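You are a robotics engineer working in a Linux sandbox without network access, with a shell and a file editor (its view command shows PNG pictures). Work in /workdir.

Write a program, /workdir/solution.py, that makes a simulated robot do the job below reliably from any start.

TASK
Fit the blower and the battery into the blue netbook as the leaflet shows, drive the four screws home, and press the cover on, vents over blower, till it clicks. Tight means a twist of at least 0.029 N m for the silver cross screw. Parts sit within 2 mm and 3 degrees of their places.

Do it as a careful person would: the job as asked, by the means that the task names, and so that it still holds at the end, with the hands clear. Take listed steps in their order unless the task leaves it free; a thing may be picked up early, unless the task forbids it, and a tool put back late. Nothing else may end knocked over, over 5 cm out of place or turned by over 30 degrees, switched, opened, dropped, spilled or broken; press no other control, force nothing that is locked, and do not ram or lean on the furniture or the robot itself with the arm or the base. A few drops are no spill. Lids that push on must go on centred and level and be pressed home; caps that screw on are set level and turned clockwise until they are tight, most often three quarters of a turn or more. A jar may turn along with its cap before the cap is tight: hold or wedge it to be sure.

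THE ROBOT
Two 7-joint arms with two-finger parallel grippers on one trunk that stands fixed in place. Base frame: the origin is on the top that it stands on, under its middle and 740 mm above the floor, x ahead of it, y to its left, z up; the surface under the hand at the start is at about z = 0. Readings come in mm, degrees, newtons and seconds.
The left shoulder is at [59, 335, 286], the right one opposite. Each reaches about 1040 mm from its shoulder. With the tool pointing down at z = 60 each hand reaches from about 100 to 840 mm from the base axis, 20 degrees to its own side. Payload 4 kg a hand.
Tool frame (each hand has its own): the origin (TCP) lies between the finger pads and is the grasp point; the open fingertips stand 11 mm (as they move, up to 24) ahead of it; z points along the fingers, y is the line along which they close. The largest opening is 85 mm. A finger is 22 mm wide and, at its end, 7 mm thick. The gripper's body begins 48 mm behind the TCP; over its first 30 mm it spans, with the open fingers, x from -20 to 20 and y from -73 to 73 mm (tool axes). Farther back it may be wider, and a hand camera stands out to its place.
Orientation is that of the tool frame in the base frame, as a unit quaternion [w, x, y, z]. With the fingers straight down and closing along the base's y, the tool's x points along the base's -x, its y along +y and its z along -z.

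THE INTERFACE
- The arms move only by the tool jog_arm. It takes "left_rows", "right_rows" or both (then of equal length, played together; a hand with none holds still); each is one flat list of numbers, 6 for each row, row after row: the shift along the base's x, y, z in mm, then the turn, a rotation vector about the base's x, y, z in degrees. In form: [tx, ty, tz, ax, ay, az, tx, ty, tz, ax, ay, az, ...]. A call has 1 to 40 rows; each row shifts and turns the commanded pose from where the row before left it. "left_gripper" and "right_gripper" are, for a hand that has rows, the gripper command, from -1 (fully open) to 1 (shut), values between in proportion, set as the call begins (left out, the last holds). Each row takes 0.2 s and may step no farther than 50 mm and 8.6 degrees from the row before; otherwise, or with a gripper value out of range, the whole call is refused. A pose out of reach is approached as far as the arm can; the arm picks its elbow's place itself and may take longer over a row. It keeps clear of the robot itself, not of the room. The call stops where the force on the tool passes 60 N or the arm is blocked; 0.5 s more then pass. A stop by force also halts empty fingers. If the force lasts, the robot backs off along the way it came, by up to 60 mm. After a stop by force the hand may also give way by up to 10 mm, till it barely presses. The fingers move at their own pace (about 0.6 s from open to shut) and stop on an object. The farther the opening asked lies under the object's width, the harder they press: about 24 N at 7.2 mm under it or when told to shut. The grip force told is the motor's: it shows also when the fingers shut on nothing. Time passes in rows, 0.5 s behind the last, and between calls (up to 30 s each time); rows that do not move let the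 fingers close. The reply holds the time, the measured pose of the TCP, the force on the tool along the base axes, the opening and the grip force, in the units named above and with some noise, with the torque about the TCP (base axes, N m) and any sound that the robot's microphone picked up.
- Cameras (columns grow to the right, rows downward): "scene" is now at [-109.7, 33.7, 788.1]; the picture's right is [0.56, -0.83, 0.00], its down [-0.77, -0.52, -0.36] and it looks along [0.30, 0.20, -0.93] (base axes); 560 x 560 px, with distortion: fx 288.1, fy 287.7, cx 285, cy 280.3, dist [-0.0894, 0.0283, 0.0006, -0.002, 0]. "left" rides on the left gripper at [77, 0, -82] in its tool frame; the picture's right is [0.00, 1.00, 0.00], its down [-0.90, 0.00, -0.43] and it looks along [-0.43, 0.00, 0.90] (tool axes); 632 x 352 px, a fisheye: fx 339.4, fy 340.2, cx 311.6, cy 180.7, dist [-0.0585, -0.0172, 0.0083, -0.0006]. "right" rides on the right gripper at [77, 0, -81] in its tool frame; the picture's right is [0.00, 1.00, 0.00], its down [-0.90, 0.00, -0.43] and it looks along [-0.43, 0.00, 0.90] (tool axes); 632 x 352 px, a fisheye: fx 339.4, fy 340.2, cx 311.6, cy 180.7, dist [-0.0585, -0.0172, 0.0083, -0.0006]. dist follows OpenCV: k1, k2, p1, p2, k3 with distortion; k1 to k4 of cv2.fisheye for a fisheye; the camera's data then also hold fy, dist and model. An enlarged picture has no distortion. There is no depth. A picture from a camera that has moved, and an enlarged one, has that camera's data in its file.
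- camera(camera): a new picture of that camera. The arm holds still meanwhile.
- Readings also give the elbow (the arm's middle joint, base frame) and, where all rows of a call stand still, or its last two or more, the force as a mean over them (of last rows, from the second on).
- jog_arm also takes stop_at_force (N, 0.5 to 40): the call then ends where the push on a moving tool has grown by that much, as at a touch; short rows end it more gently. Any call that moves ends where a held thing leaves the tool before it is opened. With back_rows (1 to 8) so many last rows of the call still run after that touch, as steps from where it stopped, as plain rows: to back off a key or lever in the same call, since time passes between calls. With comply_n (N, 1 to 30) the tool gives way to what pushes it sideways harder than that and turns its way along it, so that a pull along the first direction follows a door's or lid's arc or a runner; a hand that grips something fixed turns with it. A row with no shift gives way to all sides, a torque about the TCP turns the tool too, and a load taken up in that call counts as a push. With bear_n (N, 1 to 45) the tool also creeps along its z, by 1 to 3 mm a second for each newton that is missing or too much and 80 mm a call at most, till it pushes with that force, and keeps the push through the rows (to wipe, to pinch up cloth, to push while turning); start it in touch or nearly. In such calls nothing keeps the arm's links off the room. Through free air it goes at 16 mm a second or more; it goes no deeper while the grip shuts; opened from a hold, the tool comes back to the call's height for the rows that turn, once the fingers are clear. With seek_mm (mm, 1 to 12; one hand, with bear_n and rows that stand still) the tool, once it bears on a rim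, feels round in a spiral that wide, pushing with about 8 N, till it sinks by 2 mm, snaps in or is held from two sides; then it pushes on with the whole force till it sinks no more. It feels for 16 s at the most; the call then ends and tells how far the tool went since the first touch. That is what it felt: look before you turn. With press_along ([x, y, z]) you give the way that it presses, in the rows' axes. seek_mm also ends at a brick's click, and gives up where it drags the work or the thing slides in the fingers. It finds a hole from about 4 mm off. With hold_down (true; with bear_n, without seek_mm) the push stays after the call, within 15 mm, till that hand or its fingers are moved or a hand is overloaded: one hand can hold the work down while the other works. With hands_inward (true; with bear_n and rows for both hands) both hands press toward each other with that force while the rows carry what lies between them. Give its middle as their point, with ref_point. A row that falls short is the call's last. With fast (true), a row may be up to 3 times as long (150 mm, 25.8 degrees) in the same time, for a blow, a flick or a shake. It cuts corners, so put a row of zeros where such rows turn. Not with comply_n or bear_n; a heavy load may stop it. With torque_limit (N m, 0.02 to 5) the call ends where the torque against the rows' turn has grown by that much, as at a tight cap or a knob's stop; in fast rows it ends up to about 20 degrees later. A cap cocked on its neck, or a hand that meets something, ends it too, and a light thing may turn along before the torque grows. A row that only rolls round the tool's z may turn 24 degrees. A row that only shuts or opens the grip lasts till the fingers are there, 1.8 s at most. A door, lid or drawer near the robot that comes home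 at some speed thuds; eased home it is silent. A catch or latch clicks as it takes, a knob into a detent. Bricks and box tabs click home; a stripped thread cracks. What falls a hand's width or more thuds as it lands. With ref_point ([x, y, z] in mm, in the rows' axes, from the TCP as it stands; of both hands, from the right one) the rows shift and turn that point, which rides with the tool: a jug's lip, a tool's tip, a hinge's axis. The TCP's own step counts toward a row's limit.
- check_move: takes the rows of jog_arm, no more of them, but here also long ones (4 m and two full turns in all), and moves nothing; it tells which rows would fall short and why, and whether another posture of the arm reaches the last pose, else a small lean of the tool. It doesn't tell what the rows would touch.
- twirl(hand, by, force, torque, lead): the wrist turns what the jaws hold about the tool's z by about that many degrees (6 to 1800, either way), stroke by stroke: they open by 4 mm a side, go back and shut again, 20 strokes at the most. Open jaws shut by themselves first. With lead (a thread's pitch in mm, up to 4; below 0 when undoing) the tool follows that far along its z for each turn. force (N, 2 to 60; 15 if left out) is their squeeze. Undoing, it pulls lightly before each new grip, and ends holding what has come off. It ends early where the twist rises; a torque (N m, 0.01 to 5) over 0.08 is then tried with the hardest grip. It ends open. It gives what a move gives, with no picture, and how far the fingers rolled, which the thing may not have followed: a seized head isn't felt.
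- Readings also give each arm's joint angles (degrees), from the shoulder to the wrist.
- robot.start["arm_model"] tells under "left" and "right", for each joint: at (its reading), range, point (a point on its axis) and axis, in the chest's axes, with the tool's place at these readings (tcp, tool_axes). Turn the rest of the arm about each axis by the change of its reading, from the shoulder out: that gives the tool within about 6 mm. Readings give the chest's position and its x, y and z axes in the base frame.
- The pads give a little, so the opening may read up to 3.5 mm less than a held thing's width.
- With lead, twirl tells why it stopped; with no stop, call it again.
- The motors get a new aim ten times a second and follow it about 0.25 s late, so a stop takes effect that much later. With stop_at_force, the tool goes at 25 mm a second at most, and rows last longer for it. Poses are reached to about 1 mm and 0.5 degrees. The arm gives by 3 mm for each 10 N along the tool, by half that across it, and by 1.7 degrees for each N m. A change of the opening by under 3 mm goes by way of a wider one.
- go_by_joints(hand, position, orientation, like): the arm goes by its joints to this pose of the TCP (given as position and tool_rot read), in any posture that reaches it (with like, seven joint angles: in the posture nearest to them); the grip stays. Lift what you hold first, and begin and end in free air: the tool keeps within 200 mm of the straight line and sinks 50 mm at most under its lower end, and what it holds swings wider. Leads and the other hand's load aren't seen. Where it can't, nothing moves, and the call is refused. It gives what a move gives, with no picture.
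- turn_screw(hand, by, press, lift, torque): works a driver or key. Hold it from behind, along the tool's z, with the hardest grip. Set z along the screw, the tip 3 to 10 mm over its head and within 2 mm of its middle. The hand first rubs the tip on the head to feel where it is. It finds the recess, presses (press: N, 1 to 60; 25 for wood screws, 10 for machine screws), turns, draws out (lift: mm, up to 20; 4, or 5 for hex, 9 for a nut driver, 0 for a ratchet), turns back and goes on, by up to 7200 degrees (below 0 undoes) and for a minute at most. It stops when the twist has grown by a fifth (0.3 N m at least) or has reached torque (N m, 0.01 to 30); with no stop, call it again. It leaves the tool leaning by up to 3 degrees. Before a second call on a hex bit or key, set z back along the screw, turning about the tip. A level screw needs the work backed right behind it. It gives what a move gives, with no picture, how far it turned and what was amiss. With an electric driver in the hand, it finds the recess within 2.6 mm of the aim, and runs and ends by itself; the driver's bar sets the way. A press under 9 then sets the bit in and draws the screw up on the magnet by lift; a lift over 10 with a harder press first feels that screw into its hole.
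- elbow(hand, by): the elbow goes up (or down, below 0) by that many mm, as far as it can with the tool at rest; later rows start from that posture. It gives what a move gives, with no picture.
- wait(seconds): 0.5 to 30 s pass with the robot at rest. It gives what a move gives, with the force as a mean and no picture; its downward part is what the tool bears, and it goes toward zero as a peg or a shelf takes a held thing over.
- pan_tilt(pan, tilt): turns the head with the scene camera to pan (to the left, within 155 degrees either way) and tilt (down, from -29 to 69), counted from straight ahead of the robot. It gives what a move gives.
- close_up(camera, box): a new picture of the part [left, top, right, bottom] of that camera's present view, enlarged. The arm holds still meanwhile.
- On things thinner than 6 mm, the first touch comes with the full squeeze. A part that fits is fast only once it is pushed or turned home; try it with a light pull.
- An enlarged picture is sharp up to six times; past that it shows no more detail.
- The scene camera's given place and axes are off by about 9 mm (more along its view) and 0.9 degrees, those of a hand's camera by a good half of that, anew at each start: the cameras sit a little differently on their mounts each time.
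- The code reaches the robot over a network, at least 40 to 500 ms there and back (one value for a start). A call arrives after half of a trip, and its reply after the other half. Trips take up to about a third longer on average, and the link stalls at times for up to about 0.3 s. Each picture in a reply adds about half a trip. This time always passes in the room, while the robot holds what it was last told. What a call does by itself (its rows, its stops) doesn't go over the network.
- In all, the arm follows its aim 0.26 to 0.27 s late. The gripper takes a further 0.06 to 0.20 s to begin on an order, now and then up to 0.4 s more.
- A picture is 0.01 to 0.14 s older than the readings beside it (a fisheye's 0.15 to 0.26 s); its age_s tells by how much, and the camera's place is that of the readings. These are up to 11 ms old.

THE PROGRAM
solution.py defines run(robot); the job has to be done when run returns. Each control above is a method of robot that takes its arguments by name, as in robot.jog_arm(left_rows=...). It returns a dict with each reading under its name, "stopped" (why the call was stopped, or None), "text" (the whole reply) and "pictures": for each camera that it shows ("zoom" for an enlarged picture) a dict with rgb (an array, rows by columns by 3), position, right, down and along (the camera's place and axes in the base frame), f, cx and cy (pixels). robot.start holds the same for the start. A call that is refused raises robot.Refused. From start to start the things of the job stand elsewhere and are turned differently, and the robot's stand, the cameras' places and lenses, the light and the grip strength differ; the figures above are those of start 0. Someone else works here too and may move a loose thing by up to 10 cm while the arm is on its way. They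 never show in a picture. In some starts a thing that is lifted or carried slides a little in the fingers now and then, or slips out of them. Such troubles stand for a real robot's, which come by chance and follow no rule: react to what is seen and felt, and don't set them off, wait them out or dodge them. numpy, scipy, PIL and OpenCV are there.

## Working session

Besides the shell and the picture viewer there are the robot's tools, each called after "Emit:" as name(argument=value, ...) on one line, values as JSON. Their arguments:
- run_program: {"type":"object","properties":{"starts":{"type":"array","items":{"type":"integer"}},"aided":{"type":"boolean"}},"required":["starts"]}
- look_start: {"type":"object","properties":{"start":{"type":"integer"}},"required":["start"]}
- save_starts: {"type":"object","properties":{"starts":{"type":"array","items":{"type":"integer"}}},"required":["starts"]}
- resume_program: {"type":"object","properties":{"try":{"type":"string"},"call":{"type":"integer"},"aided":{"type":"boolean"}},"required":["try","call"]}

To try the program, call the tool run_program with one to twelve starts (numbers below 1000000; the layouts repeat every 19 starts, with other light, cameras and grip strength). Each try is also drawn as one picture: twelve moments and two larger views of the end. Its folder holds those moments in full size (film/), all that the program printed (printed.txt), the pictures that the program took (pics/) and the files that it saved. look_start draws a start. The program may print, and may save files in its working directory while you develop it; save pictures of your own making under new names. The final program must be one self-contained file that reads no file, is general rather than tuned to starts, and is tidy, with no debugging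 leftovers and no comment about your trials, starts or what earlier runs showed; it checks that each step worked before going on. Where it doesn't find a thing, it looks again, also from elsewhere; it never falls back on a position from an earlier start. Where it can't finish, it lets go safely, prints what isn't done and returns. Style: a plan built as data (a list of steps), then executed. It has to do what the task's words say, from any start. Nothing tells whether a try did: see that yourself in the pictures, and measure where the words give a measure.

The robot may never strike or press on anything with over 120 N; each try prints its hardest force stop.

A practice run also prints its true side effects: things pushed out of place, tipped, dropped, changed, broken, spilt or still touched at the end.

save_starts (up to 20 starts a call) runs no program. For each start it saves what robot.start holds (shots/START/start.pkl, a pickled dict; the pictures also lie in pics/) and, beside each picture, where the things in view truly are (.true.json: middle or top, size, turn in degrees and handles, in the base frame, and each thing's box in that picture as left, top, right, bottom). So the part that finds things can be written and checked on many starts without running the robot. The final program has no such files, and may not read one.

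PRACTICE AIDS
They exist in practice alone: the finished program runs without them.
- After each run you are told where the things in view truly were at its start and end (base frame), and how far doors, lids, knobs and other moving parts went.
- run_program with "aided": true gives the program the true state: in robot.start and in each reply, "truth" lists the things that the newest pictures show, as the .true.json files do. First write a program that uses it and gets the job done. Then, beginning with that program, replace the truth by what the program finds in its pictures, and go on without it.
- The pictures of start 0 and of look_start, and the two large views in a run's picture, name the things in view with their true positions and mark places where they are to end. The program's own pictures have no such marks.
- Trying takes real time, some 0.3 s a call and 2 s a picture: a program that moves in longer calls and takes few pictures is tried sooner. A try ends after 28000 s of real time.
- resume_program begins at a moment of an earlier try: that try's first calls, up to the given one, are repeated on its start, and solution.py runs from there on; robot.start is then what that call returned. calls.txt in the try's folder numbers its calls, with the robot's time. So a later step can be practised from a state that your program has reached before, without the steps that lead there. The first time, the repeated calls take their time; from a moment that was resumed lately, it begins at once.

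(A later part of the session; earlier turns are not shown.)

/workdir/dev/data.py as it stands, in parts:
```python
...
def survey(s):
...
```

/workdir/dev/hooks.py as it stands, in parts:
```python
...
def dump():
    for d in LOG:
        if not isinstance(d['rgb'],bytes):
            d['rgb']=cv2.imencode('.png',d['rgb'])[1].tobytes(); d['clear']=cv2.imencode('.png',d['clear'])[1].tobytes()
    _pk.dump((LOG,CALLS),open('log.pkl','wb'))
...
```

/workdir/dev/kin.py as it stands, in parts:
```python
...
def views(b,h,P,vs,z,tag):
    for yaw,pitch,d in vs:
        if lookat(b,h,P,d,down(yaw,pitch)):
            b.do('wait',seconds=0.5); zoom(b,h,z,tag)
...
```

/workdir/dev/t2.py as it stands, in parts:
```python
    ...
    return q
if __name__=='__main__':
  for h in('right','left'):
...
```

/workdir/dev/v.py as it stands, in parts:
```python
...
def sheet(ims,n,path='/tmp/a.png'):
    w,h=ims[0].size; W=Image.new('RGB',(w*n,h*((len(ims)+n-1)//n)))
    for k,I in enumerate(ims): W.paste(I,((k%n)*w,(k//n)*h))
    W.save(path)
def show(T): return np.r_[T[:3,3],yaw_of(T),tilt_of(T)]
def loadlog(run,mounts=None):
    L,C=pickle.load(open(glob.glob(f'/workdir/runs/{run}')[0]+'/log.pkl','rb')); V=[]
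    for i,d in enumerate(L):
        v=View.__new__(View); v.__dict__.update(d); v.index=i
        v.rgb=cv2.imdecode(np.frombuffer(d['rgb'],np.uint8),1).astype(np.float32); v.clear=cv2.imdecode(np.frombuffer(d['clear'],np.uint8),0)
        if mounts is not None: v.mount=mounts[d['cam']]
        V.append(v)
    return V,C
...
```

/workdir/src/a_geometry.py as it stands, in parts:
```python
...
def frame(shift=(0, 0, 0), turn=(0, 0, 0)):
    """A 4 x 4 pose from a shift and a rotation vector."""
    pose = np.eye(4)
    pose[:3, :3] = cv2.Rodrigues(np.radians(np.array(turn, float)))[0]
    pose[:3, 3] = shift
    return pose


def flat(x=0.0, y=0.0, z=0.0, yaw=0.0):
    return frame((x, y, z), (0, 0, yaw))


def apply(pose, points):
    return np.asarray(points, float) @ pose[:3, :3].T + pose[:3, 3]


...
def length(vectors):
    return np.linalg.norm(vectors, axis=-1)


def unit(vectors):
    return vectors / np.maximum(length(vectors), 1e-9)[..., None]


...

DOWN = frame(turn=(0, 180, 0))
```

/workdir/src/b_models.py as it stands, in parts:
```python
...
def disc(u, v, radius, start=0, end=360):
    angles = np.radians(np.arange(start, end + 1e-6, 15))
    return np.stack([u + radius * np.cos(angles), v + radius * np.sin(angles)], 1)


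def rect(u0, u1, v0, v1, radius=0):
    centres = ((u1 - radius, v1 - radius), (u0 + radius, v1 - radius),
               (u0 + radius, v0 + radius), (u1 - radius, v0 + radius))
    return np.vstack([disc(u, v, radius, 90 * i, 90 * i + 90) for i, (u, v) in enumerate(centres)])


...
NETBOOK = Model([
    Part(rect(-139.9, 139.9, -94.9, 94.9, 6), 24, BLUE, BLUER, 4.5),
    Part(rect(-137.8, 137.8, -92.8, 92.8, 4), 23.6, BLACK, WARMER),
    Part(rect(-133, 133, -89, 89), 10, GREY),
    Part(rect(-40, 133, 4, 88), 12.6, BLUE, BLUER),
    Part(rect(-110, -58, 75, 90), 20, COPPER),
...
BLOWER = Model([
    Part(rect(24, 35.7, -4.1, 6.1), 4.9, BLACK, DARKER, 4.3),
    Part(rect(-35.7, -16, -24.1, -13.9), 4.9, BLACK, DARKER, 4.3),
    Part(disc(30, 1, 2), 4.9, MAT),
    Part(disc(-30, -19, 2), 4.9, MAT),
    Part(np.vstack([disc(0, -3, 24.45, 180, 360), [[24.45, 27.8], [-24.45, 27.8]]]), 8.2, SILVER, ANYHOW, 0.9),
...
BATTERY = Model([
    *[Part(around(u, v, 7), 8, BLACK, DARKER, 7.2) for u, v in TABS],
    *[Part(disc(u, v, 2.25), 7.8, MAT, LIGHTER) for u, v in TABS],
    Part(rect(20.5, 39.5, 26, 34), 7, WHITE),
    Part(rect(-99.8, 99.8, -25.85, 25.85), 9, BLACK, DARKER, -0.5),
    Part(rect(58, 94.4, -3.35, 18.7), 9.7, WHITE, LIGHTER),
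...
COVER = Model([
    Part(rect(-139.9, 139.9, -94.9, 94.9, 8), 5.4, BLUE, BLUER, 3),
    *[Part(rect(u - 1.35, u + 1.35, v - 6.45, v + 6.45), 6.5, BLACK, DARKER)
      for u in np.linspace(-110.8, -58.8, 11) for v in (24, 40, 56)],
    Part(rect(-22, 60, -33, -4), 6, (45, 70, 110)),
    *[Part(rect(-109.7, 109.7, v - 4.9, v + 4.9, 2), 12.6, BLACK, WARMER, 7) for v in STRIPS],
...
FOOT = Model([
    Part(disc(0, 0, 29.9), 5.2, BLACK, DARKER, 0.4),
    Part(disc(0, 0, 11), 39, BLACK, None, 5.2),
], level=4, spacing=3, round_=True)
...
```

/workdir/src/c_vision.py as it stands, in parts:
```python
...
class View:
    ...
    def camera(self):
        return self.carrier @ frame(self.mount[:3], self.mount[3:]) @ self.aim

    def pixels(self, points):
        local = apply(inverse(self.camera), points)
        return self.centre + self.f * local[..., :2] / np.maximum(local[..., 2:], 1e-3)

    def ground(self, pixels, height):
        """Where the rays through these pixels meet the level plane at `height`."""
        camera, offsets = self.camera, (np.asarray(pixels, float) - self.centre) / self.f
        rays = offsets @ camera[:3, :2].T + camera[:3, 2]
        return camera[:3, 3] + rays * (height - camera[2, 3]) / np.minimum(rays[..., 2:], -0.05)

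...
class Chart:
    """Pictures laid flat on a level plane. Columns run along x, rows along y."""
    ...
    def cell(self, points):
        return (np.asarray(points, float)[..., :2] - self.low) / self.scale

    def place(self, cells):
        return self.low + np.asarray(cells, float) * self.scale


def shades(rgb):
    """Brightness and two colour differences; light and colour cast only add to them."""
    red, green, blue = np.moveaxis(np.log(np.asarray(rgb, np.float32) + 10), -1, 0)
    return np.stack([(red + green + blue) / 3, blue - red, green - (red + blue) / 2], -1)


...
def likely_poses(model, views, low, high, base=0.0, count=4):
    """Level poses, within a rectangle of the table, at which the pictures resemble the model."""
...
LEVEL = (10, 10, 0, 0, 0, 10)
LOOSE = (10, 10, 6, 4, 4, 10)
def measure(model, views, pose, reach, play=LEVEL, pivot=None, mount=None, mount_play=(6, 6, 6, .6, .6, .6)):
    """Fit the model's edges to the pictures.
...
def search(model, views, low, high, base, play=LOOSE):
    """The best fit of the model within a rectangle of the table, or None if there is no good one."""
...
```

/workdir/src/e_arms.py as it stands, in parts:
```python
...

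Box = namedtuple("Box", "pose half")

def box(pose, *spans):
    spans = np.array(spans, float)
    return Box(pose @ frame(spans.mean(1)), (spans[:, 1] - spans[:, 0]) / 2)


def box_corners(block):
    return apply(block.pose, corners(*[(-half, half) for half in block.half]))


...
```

Emit:
run_program(starts=[28,29,30,32,33,34,35,36,37,50], aided=true)

```text
start 28: the program ran to its end; ended at 32 s after 23 calls; force stops 0; side effects: none; picture: runs/028_start28/film.png
truly, at the start (base frame, mm): netbook blower middle [332.0, -416.0, 4.0], turned -170.0 degrees; flat netbook battery middle [290.0, -208.0, 17.0], turned 0.0 degrees; silver cross screw middle [293.0, -290.0, 6.0], turned 127.0 degrees; silver cross screw middle [130.0, -159.0, 6.0], turned -174.0 degrees; silver cross screw middle [348.0, -266.0, 6.0], turned -69.0 degrees; silver cross screw middle [219.0, -442.0, 6.0], turned -132.0 degrees; blue netbook cover middle [317.0, 408.0, 22.0], turned -33.0 degrees; green cross screwdriver middle [384.0, -334.0, 70.0], turned -86.0 degrees; leaflet middle [536.0, -69.0, 133.0], turned -92.0 degrees; screwdriver foot middle [383.0, -334.0, 20.0], turned -86.0 degrees; battery rest middle [290.0, -215.0, 6.0], turned 0.0 degrees; blue netbook middle [285.0, 0.0, 13.0], turned -90.0 degrees; screw rail middle [200.0, -335.0, 9.0], turned -90.0 degrees; new case fan middle [220.0, -500.0, 5.0], turned -90.0 degrees; leaflet middle [479.0, -700.0, 133.0], turned -90.0 degrees; mini computer lid middle [265.0, -670.0, 63.0], turned -90.0 degrees
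truly, at the end (base frame, mm): netbook blower middle [332.0, -416.0, 4.0], turned -170.0 degrees; flat netbook battery middle [290.0, -208.0, 17.0], turned 0.0 degrees; silver cross screw middle [293.0, -290.0, 6.0], turned 127.0 degrees; silver cross screw middle [348.0, -266.0, 6.0], turned -69.0 degrees; blue netbook cover middle [317.0, 408.0, 22.0], turned -33.0 degrees
28.3 15

start 29: the program ran to its end; ended at 16 s after 22 calls; force stops 0; side effects: none; picture: runs/028_start29/film.png
truly, at the start (base frame, mm): netbook blower middle [280.0, -166.0, 4.0], turned -112.0 degrees; flat netbook battery middle [310.0, -14.0, 17.0], turned -2.0 degrees; silver cross screw middle [140.0, -233.0, 6.0], turned -142.0 degrees; silver cross screw middle [145.0, 137.0, 6.0], turned -123.0 degrees; silver cross screw middle [101.0, 13.0, 6.0], turned -18.0 degrees; silver cross screw middle [28.0, 132.0, 6.0], turned -69.0 degrees; blue netbook cover middle [288.0, 483.0, 22.0], turned -167.0 degrees; green cross screwdriver middle [392.0, -143.0, 70.0], turned -73.0 degrees; battery rest middle [310.0, -21.0, 6.0], turned -2.0 degrees; screwdriver foot middle [391.0, -143.0, 20.0], turned -73.0 degrees; leaflet middle [583.0, 167.0, 133.0], turned -96.0 degrees; screw rail middle [200.0, -135.0, 9.0], turned -90.0 degrees; cover rest middle [320.0, 551.0, 10.0], turned 101.0 degrees; blue netbook middle [285.0, 200.0, 13.0], turned -90.0 degrees; new case fan middle [220.0, -300.0, 5.0], turned -90.0 degrees
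truly, at the end (base frame, mm): netbook blower middle [280.0, -166.0, 4.0], turned -112.0 degrees; flat netbook battery middle [310.0, -14.0, 17.0], turned -2.0 degrees; silver cross screw middle [145.0, 137.0, 6.0], turned -123.0 degrees; blue netbook cover middle [288.0, 483.0, 22.0], turned -167.0 degrees
12.3 15

start 30: the program ran to its end; ended at 21 s after 22 calls; force stops 0; side effects: none; picture: runs/028_start30/film.png
truly, at the start (base frame, mm): netbook blower middle [236.0, -112.0, 4.0], turned 178.0 degrees; flat netbook battery middle [220.0, -20.0, 17.0], turned -2.0 degrees; silver cross screw middle [307.0, -188.0, 6.0], turned 29.0 degrees; silver cross screw middle [97.0, 78.0, 6.0], turned -174.0 degrees; silver cross screw middle [225.0, -190.0, 6.0], turned -124.0 degrees; silver cross screw middle [259.0, -194.0, 6.0], turned 154.0 degrees; blue netbook cover middle [284.0, 574.0, 23.0], turned 74.0 degrees; green cross screwdriver middle [403.0, -119.0, 70.0], turned -113.0 degrees; leaflet middle [482.0, 154.0, 133.0], turned -86.0 degrees; screwdriver foot middle [403.0, -119.0, 20.0], turned -113.0 degrees; battery rest middle [220.0, -27.0, 6.0], turned -2.0 degrees; screw rail middle [150.0, -135.0, 9.0], turned -90.0 degrees; blue netbook middle [235.0, 200.0, 13.0], turned -90.0 degrees; new case fan middle [170.0, -300.0, 5.0], turned -90.0 degrees
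truly, at the end (base frame, mm): netbook blower middle [236.0, -112.0, 4.0], turned 178.0 degrees; flat netbook battery middle [220.0, -20.0, 17.0], turned -2.0 degrees; silver cross screw middle [307.0, -188.0, 6.0], turned 29.0 degrees; silver cross screw middle [97.0, 78.0, 6.0], turned -174.0 degrees; silver cross screw middle [225.0, -190.0, 6.0], turned -124.0 degrees; silver cross screw middle [259.0, -194.0, 6.0], turned 154.0 degrees; blue netbook cover middle [284.0, 574.0, 23.0], turned 74.0 degrees
12.9 15

start 32: the program ran to its end; ended at 22 s after 23 calls; force stops 0; side effects: none; picture: runs/028_start32/film.png
truly, at the start (base frame, mm): netbook blower middle [46.0, -99.0, 4.0], turned 17.0 degrees; flat netbook battery middle [240.0, -258.0, 17.0], turned 0.0 degrees; silver cross screw middle [221.0, -372.0, 6.0], turned 117.0 degrees; silver cross screw middle [194.0, -444.0, 6.0], turned -3.0 degrees; silver cross screw middle [356.0, -407.0, 6.0], turned -3.0 degrees; blue netbook cover middle [300.0, 289.0, 23.0], turned -153.0 degrees; leaflet middle [429.0, -750.0, 133.0], turned -90.0 degrees; leaflet middle [493.0, -153.0, 133.0], turned -90.0 degrees; green cross screwdriver middle [351.0, -342.0, 70.0], turned -92.0 degrees; mini computer lid middle [215.0, -720.0, 63.0], turned -90.0 degrees; screwdriver foot middle [350.0, -342.0, 20.0], turned -92.0 degrees; mini computer middle [215.0, -720.0, 29.0], turned -90.0 degrees; new case fan middle [170.0, -550.0, 5.0], turned -90.0 degrees; blue netbook middle [235.0, -50.0, 13.0], turned -90.0 degrees; cover rest middle [355.0, 231.0, 10.0], turned 105.0 degrees; knurled thumb screw middle [156.0, -779.0, 63.0], turned -90.0 degrees
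truly, at the end (base frame, mm): netbook blower middle [46.0, -99.0, 4.0], turned 17.0 degrees; flat netbook battery middle [240.0, -258.0, 17.0], turned 0.0 degrees; silver cross screw middle [221.0, -372.0, 6.0], turned 117.0 degrees; silver cross screw middle [194.0, -444.0, 6.0], turned -3.0 degrees; silver cross screw middle [356.0, -407.0, 6.0], turned -3.0 degrees; blue netbook cover middle [300.0, 289.0, 23.0], turned -153.0 degrees
14.4 15

start 33: the program ran to its end; ended at 17 s after 23 calls; force stops 0; side effects: none; picture: runs/028_start33/film.png
truly, at the start (base frame, mm): netbook blower middle [99.0, 207.0, 4.0], turned -108.0 degrees; flat netbook battery middle [301.0, -16.0, 17.0], turned 1.0 degrees; silver cross screw middle [116.0, -124.0, 6.0], turned 141.0 degrees; silver cross screw middle [138.0, -73.0, 6.0], turned 162.0 degrees; silver cross screw middle [470.0, -119.0, 6.0], turned 26.0 degrees; silver cross screw middle [126.0, 103.0, 6.0], turned 89.0 degrees; blue netbook cover middle [240.0, 584.0, 23.0], turned 24.0 degrees; green cross screwdriver middle [312.0, -106.0, 70.0], turned -88.0 degrees; leaflet middle [560.0, 124.0, 133.0], turned -84.0 degrees; battery rest middle [301.0, -23.0, 6.0], turned 1.0 degrees; screwdriver foot middle [311.0, -106.0, 20.0], turned -88.0 degrees; blue netbook middle [285.0, 200.0, 13.0], turned -90.0 degrees; cover rest middle [265.0, 519.0, 10.0], turned 87.0 degrees; screw rail middle [200.0, -135.0, 9.0], turned -90.0 degrees
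truly, at the end (base frame, mm): netbook blower middle [99.0, 207.0, 4.0], turned -108.0 degrees; flat netbook battery middle [301.0, -16.0, 17.0], turned 1.0 degrees; silver cross screw middle [470.0, -119.0, 6.0], turned 26.0 degrees; blue netbook cover middle [240.0, 584.0, 23.0], turned 24.0 degrees
13.4 15

start 34: the program ran to its end; ended at 18 s after 22 calls; force stops 0; side effects: none; picture: runs/028_start34/film.png
truly, at the start (base frame, mm): netbook blower middle [241.0, 69.0, 4.0], turned 56.0 degrees; flat netbook battery middle [238.0, 230.0, 17.0], turned -1.0 degrees; silver cross screw middle [104.0, 154.0, 6.0], turned 103.0 degrees; silver cross screw middle [229.0, 139.0, 6.0], turned -122.0 degrees; blue netbook cover middle [99.0, 770.0, 22.0], turned -154.0 degrees; green cross screwdriver middle [381.0, 130.0, 70.0], turned -103.0 degrees; leaflet middle [514.0, 465.0, 133.0], turned -87.0 degrees; screwdriver foot middle [380.0, 130.0, 20.0], turned -103.0 degrees; leaflet middle [429.0, -250.0, 133.0], turned -90.0 degrees; new case fan middle [170.0, -50.0, 5.0], turned -90.0 degrees; blue netbook middle [235.0, 450.0, 13.0], turned -90.0 degrees; mini computer lid middle [215.0, -220.0, 63.0], turned -90.0 degrees; screw rail middle [150.0, 115.0, 9.0], turned -90.0 degrees; battery rest middle [238.0, 223.0, 6.0], turned -1.0 degrees; mini computer middle [215.0, -220.0, 29.0], turned -90.0 degrees; knurled thumb screw middle [156.0, -279.0, 63.0], turned -90.0 degrees
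truly, at the end (base frame, mm): netbook blower middle [241.0, 69.0, 4.0], turned 56.0 degrees; flat netbook battery middle [238.0, 230.0, 17.0], turned -1.0 degrees; silver cross screw middle [104.0, 154.0, 6.0], turned 103.0 degrees; silver cross screw middle [229.0, 139.0, 6.0], turned -122.0 degrees; blue netbook cover middle [99.0, 770.0, 22.0], turned -154.0 degrees
12.8 15

start 35: the program ran to its end; ended at 15 s after 23 calls; force stops 0; side effects: none; picture: runs/028_start35/film.png
truly, at the start (base frame, mm): netbook blower middle [238.0, 30.0, 4.0], turned -90.0 degrees; flat netbook battery middle [256.0, 136.0, 17.0], turned 1.0 degrees; silver cross screw middle [272.0, -25.0, 6.0], turned 26.0 degrees; silver cross screw middle [86.0, -129.0, 6.0], turned 19.0 degrees; silver cross screw middle [112.0, 93.0, 6.0], turned 154.0 degrees; silver cross screw middle [243.0, 18.0, 14.0], turned 37.0 degrees; blue netbook cover middle [197.0, 723.0, 23.0], turned -133.0 degrees; green cross screwdriver middle [353.0, 35.0, 70.0], turned -118.0 degrees; screwdriver foot middle [353.0, 36.0, 20.0], turned -118.0 degrees; leaflet middle [526.0, 353.0, 133.0], turned -83.0 degrees; battery rest middle [256.0, 129.0, 6.0], turned 1.0 degrees; cover rest middle [217.0, 660.0, 10.0], turned 113.0 degrees; screw rail middle [150.0, 15.0, 9.0], turned -90.0 degrees; new case fan middle [170.0, -150.0, 5.0], turned -90.0 degrees; blue netbook middle [235.0, 350.0, 13.0], turned -90.0 degrees
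truly, at the end (base frame, mm): netbook blower middle [238.0, 30.0, 4.0], turned -90.0 degrees; flat netbook battery middle [256.0, 136.0, 17.0], turned 1.0 degrees; silver cross screw middle [272.0, -25.0, 6.0], turned 26.0 degrees; silver cross screw middle [243.0, 18.0, 14.0], turned 37.0 degrees; blue netbook cover middle [197.0, 723.0, 23.0], turned -133.0 degrees
12.4 15

start 36: the program ran to its end; ended at 13 s after 22 calls; force stops 0; side effects: none; picture: runs/028_start36/film.png
truly, at the start (base frame, mm): netbook blower middle [382.0, -161.0, 4.0], turned 108.0 degrees; flat netbook battery middle [290.0, 42.0, 17.0], turned 0.0 degrees; silver cross screw middle [121.0, -11.0, 6.0], turned -66.0 degrees; silver cross screw middle [144.0, -78.0, 6.0], turned -15.0 degrees; silver cross screw middle [123.0, 216.0, 6.0], turned 19.0 degrees; blue netbook cover middle [179.0, 594.0, 23.0], turned 75.0 degrees; green cross screwdriver middle [333.0, -49.0, 70.0], turned -70.0 degrees; screwdriver foot middle [332.0, -49.0, 20.0], turned -70.0 degrees; battery rest middle [290.0, 35.0, 6.0], turned 0.0 degrees; leaflet middle [534.0, 178.0, 133.0], turned -88.0 degrees; screw rail middle [200.0, -85.0, 9.0], turned -90.0 degrees; cover rest middle [148.0, 553.0, 10.0], turned 63.0 degrees; new case fan middle [220.0, -250.0, 5.0], turned -90.0 degrees; blue netbook middle [285.0, 250.0, 13.0], turned -90.0 degrees
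truly, at the end (base frame, mm): netbook blower middle [382.0, -161.0, 4.0], turned 108.0 degrees; flat netbook battery middle [290.0, 42.0, 17.0], turned 0.0 degrees; silver cross screw middle [123.0, 216.0, 6.0], turned 19.0 degrees; blue netbook cover middle [179.0, 594.0, 23.0], turned 75.0 degrees
10.9 15

start 37: the program ran to its end; ended at 24 s after 22 calls; force stops 0; side effects: none; picture: runs/028_start37/film.png
truly, at the start (base frame, mm): netbook blower middle [241.0, -64.0, 4.0], turned 42.0 degrees; flat netbook battery middle [240.0, 142.0, 17.0], turned 0.0 degrees; silver cross screw middle [230.0, -156.0, 6.0], turned -109.0 degrees; silver cross screw middle [-11.0, 70.0, 6.0], turned -165.0 degrees; silver cross screw middle [196.0, 26.0, 6.0], turned 102.0 degrees; silver cross screw middle [79.0, 135.0, 6.0], turned 33.0 degrees; blue netbook cover middle [86.0, 682.0, 21.0], turned 180.0 degrees; green cross screwdriver middle [441.0, 132.0, 70.0], turned -77.0 degrees; leaflet middle [518.0, 454.0, 133.0], turned -99.0 degrees; screwdriver foot middle [440.0, 132.0, 20.0], turned -77.0 degrees; battery rest middle [240.0, 135.0, 6.0], turned 0.0 degrees; screw rail middle [150.0, 15.0, 9.0], turned -90.0 degrees; new case fan middle [170.0, -150.0, 5.0], turned -90.0 degrees; blue netbook middle [235.0, 350.0, 13.0], turned -90.0 degrees; cover rest middle [159.0, 612.0, 10.0], turned 91.0 degrees; leaflet middle [429.0, -350.0, 133.0], turned -90.0 degrees
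truly, at the end (base frame, mm): netbook blower middle [241.0, -64.0, 4.0], turned 42.0 degrees; flat netbook battery middle [240.0, 142.0, 17.0], turned 0.0 degrees; silver cross screw middle [196.0, 26.0, 6.0], turned 102.0 degrees; silver cross screw middle [79.0, 135.0, 6.0], turned 33.0 degrees; blue netbook cover middle [86.0, 682.0, 21.0], turned 180.0 degrees
14.1 15

start 50: the program ran to its end; ended at 16 s after 23 calls; force stops 0; side effects: none; picture: runs/028_start50/film.png
truly, at the start (base frame, mm): netbook blower middle [280.0, -200.0, 4.0], turned 124.0 degrees; flat netbook battery middle [271.0, -13.0, 17.0], turned -2.0 degrees; silver cross screw middle [100.0, 222.0, 6.0], turned 160.0 degrees; silver cross screw middle [144.0, 178.0, 6.0], turned -16.0 degrees; silver cross screw middle [220.0, -222.0, 6.0], turned -88.0 degrees; silver cross screw middle [251.0, -116.0, 6.0], turned 134.0 degrees; blue netbook cover middle [260.0, 551.0, 23.0], turned 142.0 degrees; leaflet middle [547.0, 128.0, 133.0], turned -84.0 degrees; green cross screwdriver middle [379.0, -148.0, 70.0], turned -110.0 degrees; battery rest middle [271.0, -20.0, 6.0], turned -2.0 degrees; blue netbook middle [285.0, 200.0, 13.0], turned -90.0 degrees; screwdriver foot middle [379.0, -148.0, 20.0], turned -110.0 degrees; screw rail middle [200.0, -135.0, 9.0], turned -90.0 degrees; cover rest middle [266.0, 475.0, 10.0], turned 78.0 degrees
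truly, at the end (base frame, mm): netbook blower middle [280.0, -200.0, 4.0], turned 124.0 degrees; flat netbook battery middle [271.0, -13.0, 17.0], turned -2.0 degrees; silver cross screw middle [100.0, 222.0, 6.0], turned 160.0 degrees; silver cross screw middle [144.0, 178.0, 6.0], turned -16.0 degrees; blue netbook cover middle [260.0, 551.0, 23.0], turned 142.0 degrees
13.1 15
```

```bash
cd /workdir; python3 - <<'E'
s=open('src/e_arms.py').read()
i=s.index('Box = namedtuple'); j=s.index('TRUNK = ')
boxes=s[i:j].rstrip()+'\n'
open('src/e_arms.py','w').write(s[:i]+s[j:])
g=open('src/a_geometry.py').read()
g=g.replace("DOWN = frame(turn=(0, 180, 0))\n","DOWN = frame(turn=(0, 180, 0))\n"+boxes)
open('src/a_geometry.py','w').write(g)
E
cat >> src/d_finding.py <<'E'


# ---------------------------------------------------------------- the table and what stands on it

def table_pixels(chart):
    """Where the chart shows the bare green table."""
    tint = cv2.GaussianBlur(shades(chart.rgb), (0, 0), 0.8)
    greenish = chart.seen & (tint[..., 2] > 0.08) & (tint[..., 2] < 0.5)
    usual = np.median(tint[greenish], 0) if greenish.any() else np.zeros(3)
    return chart.seen & np.all(np.abs(tint - usual) < (0.9, 0.25, 0.45 * usual[2]), -1)


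def morph(mask, operation, size):
    kernel = cv2.getStructuringElement(cv2.MORPH_ELLIPSE, (2 * int(size) + 1,) * 2)
    return cv2.morphologyEx(mask.astype(np.uint8), operation, kernel) > 0


def patches(chart, mask, least, most=np.inf):
    """The outlines, on the table, of the mask's patches whose area lies within these bounds."""
    outlines, _ = cv2.findContours(mask.astype(np.uint8), cv2.RETR_EXTERNAL, cv2.CHAIN_APPROX_SIMPLE)
    return [chart.place(outline[:, 0]).astype(np.float32) for outline in outlines
            if least < cv2.contourArea(outline) * chart.scale ** 2 < most]


def shadow(chart, view, blocks, height=0.0):
    """The part of the chart that these boxes hide from the view's camera."""
    mask = np.zeros(chart.seen.shape, np.uint8)
    for block in blocks:
        outline = chart.cell(view.ground(view.pixels(box_corners(block)), height))
        cv2.fillConvexPoly(mask, cv2.convexHull(np.round(outline).astype(np.int32)), 1)
    return mask > 0


def specks(views, low, high, blocks):
    """The places of screw-sized things that lie by themselves on the table, outside these boxes."""
    chart = Chart(views, low, high, 9, 0.5)
    table = table_pixels(chart)
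    other = morph(~table, cv2.MORPH_CLOSE, 2) & ~shadow(chart, views[0], blocks, 9)
    found = []
    for outline in patches(chart, other, 9, 130):
        middle, radius = cv2.minEnclosingCircle(outline)
        column, row = chart.cell(middle + (radius + 2) * disc(0, 0, 1)).astype(int).T
        if radius < 10 and table[row.clip(0, len(table) - 1), column.clip(0, table.shape[1] - 1)].mean() > 0.7:
            found.append(np.array(middle))
    return found


def leaflet_box(chart, table, hull):
    """The leaning board whose foot is the hull's longest side that faces the robot."""
    sides = [(a, b) for a, b in zip(hull, np.roll(hull, -1, 0)) if a[1] - b[1] > 1.5 * abs(a[0] - b[0])]
    left, right = max(sides, key=lambda side: length(side[0] - side[1]))
    along = unit(left - right)
    on_line = hull[np.abs((hull - right) @ (along[1], -along[0])) < 9] @ along - right @ along
    ends = np.array([on_line.min(), on_line.max()])
    column, row = chart.cell(right + np.outer(ends + (-14, 14), along)).astype(int).T
    free = table[row.clip(0, len(table) - 1), column.clip(0, table.shape[1] - 1)]
    ends += max(0, 420 - np.ptp(ends)) * np.where(free, 0, (-1, 1))
    foot = flat(*right, 0, np.degrees(np.arctan2(-along[0], along[1])))
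    return box(foot @ frame(turn=(0, 19, 0)), (0, 200), ends, (-100, 285))


def surroundings(views, known):
    """Boxes for the walls, the leaflets and whatever else stands on the table besides the `known` boxes."""
    chart = Chart(views, (-120, -1100), (900, 1200), 0, 2)
    table = table_pixels(chart)
    top = np.vstack(patches(chart, morph(table, cv2.MORPH_OPEN, 6), 20000))
    (_, right), (far, left) = top.min(0), top.max(0)
    walls = [box(flat(), (far, 3000), (-3000, 3000), (0, 3000)), box(flat(), (-3000, 3000), (left, 3000), (0, 3000))]
    (_, r0), (c1, r1) = chart.cell([(0, right + 30), (far - 30, left - 30)]).astype(int)
    busy = np.zeros_like(table)
    busy[r0:r1, :c1] = (morph(chart.seen, cv2.MORPH_ERODE, 10) & ~table)[r0:r1, :c1]
    busy &= ~morph(shadow(chart, views[0], known), cv2.MORPH_DILATE, 4)
    tint = shades(chart.rgb) - np.median(shades(chart.rgb[table]), 0)
    paper = busy & (tint[..., 0] > 0) & (np.abs(tint[..., 1]) < 0.35)
    leaflets = []
    for outline in patches(chart, morph(morph(paper, cv2.MORPH_CLOSE, 2), cv2.MORPH_OPEN, 1), 20000):
        hull = cv2.convexHull(outline)[:, 0]
        leaflets.append(leaflet_box(chart, table, hull))
        covered = cv2.fillConvexPoly(np.zeros(busy.shape, np.uint8), chart.cell(hull).astype(np.int32), 1)
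        busy &= ~morph(covered, cv2.MORPH_DILATE, 5)
    clutter = []
    for outline in patches(chart, morph(busy, cv2.MORPH_OPEN, 2), 170):
        middle, (long, wide), yaw = cv2.minAreaRect(outline)
        clutter.append(box(flat(*middle, 0, yaw), (-long / 2 - 1, long / 2 + 1), (-wide / 2 - 1, wide / 2 + 1),
                           (0, np.clip(min(long, wide) / 2, 22, 80))))
    return {"walls": walls, "leaflets": leaflets, "clutter": clutter}
E
cd dev; cat > s2.py <<'E'
from v import *
RUNS={int(d.split('start')[1])%19:d.split('/')[-1] for d in sorted(glob.glob('/workdir/runs/02[78]_start*'))}
OFF={'netbook blower':(BLOWER,(0,0,-4),0),'flat netbook battery':(BATTERY,(0,-7,-5),12),'blue netbook cover':(COVER,(0,0,-7),14),'screwdriver foot':(FOOT,(0,0,-20),0)}
def alltruth(s,V):
    from data import survey
    T=list(survey(s)[3])
    for v in V:
        for t in v.truth or []:
            if not any(t['name']==u['name'] and np.linalg.norm(np.subtract(t['centre'],u['centre']))<4 for u in T): T.append(t)
    return T
def case(s):
    M={'scene':np.zeros(6)}; V,C=loadlog(RUNS[s],M); return V,M['scene'],alltruth(s,V)
if __name__=='__main__':
  R={}
  for s in map(int,sys.argv[1:]) if sys.argv[1:] else range(19):
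    V,mount,T=case(s); t0=time.time(); lo,hi=(-40,-600),(520,900)
    nb=[t for t in T if t['name']=='blue netbook'][0]; N=flat(*nb['centre'][:2],0,-90)
    f=search(NETBOOK,V,lo,hi,0,(10,10,15,0,0,10)); out='%2d nb %s %.2f %.2f'%(s,np.round(show(f.pose)-show(N))[:4],*f[1:]) if f else '%d nb NONE'%s
    g=measure(NETBOOK,V,N,20,play=(.1,.1,.1,0,0,.05),mount=mount); out+=' cal %.2f'%g.score; R[s]={'mount':mount.copy(),'blue netbook':N}
    for name,(model,off,base) in OFF.items():
        t=[t for t in T if t['name']==name][0]; P=flat(*t['centre'],t['yaw'])@frame(off)
        f=search(model,V,lo,hi,base,LEVEL if model is FOOT else LOOSE); R[s][name]=f.pose if f else None
        out+=' | '+name.split()[-1]+(' %s %.2f %.2f'%(np.round(show(f.pose)-show(P))[[0,1,2,3,4] if model is not FOOT else [0,1]].astype(int),*f[1:]) if f else ' NONE')
    print(out,'%.0fs'%(time.time()-t0),flush=True)
  if len(R)==19: pickle.dump(R,open('s2.pkl','wb'))
E
python3 s2.py
```

```text
 0 nb [ 5.  2. -3. -1.] 0.92 1.00 cal 0.94 | blower [-2  1  3  0  1] 0.96 0.95 | battery [  7   2 -15  -2   4] 0.62 0.95 | cover NONE | foot [0 0] 0.96 0.89 18s
 1 nb [-12.  11.  -0.   0.] 0.94 0.99 cal 0.94 | blower [ 0 -2  5  0  0] 0.97 0.95 | battery [ 1  0 -2  0  0] 0.93 0.95 | cover [ 3  4 -5  0  0] 0.99 0.35 | foot [0 1] 0.97 0.92 18s
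 2 nb [-9. -6. -7.  1.] 0.93 0.95 cal 0.93 | blower [ 2  0 -4 -1  2] 0.99 0.93 | battery [ 1  0 -4  0  1] 0.90 0.95 | cover NONE | foot [0 1] 0.96 0.95 17s
 3 nb [-5.  1.  9.  1.] 0.93 1.00 cal 0.92 | blower [-2  2  2  0  1] 0.98 0.95 | battery [ 3  3 -7 -4  7] 0.60 0.95 | cover [ 2  2 -3  0  1] 0.99 1.00 | foot [-1  0] 0.98 0.89 16s
 4 nb [-11.  11.  -4.  -0.] 0.93 0.81 cal 0.94 | blower [ 2  0 -4  1  3] 0.97 0.95 | battery [ 4  2 -9  0  1] 0.95 0.94 | cover NONE | foot [0 1] 0.98 0.92 14s
 5 nb [-19.  -5.  -7.   0.] 0.94 1.00 cal 0.38 | blower [ -3   4 -27   0   5] 0.95 0.95 | battery [ -4   2 -25   1   4] 0.87 0.95 | cover NONE | foot [-20  11] 0.56 0.97 14s
 6 nb [  1.   1. -18.  -0.] 0.91 0.89 cal 0.92 | blower [-1  0  1  0  1] 0.96 0.95 | battery [ 2  1 -4 -1  0] 0.93 0.95 | cover NONE | foot [-1  0] 0.96 0.94 16s
 7 nb [-18.  22.  -2.  -0.] 0.78 0.91 cal 0.47 | blower [ 1 24 -2  0  1] 0.93 0.95 | battery [  9  30 -19  -2   4] 0.66 0.95 | cover NONE | foot [-1 25] 0.98 0.92 15s
 8 nb [ 9.  4. -4. -0.] 0.92 0.98 cal 0.92 | blower [ 3  0 -6  0  2] 0.97 0.93 | battery [  6   5 -12  -3   5] 0.65 0.95 | cover NONE | foot [0 0] 0.96 0.87 13s
 9 nb [-10.   7.  -9.  -1.] 0.88 1.00 cal 0.92 | blower [-2  1  2  0  0] 0.96 0.95 | battery [ 3  4 -7 -4  6] 0.59 0.95 | cover [ 11   6 -15   0   6] 0.95 0.91 | foot [0 0] 0.98 0.87 14s
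10 nb [-2.  7. -9.  0.] 0.91 1.00 cal 0.92 | blower [-1  0  0  0  1] 0.98 0.95 | battery [ 3  3 -6 -3  4] 0.65 0.95 | cover [ 2  1 -3  0  7] 0.99 0.81 | foot [0 0] 0.98 0.89 14s
11 nb [ 2.  2. -2. -1.] 0.94 1.00 cal 0.93 | blower [-2  0  4  0  1] 0.97 0.94 | battery [-1  0  3  0  1] 0.92 0.95 | cover [0 2 0 0 2] 0.89 0.57 | foot [0 0] 0.98 0.89 13s
12 nb [-8. 11.  1. -0.] 0.89 1.00 cal 0.92 | blower [-2  1  5  0  1] 0.88 0.94 | battery [ 2  3 -3 -2  5] 0.62 0.95 | cover [ 8  3 -9  2  2] 0.87 0.70 | foot [-1  0] 0.98 0.90 14s
13 nb [-6.  1. 21. -1.] 0.93 1.00 cal 0.93 | blower [ 2 -1 -7  0  4] 0.96 0.95 | battery NONE | cover [1 0 0 0 0] 1.00 1.00 | foot [0 0] 0.97 0.82 14s
14 nb [  2. -10.  -3.  -0.] 0.89 1.00 cal 0.90 | blower [-1 -1  3 -1  1] 0.95 0.95 | battery [ 0 -1  0  0  0] 0.94 0.95 | cover [ 3  3 -2  0  1] 0.99 0.39 | foot [-1  0] 0.97 0.94 14sTraceback (most recent call last):
  File "/workdir/dev/s2.py", line 17, in <module>
    nb=[t for t in T if t['name']=='blue netbook'][0]; N=flat(*nb['centre'][:2],0,-90)
       ~~~~~~~~~~~~~~~~~~~~~~~~~~~~~~~~~~~~~~~~~~~^^^
IndexError: list index out of range
```

```bash
cd /workdir/dev; python3 - <<'E'
from s2 import *
ims=[]
for s in (0,2,4,6,7,8,9,15,18):
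    V,mount,T=case(s); t=[t for t in T if t['name']=='blue netbook cover'][0]; P=flat(*t['centre'],t['yaw'])@frame((0,0,-7))
    c=Chart(V,(-100,250),(500,950),20,1.5); im=c.rgb.copy()
    for p in likely_poses(COVER,V,(-40,-600),(520,900),14):
        cv2.polylines(im,[c.cell(apply(p,np.c_[rect(-140,140,-95,95),np.zeros(28)])).astype(np.int32)],True,(255,255,0))
    ims.append(Image.fromarray(im[::-1,::-1].transpose(1,0,2).astype(np.uint8)))
sheet(ims,3)
E
```

```text
(no output)
```

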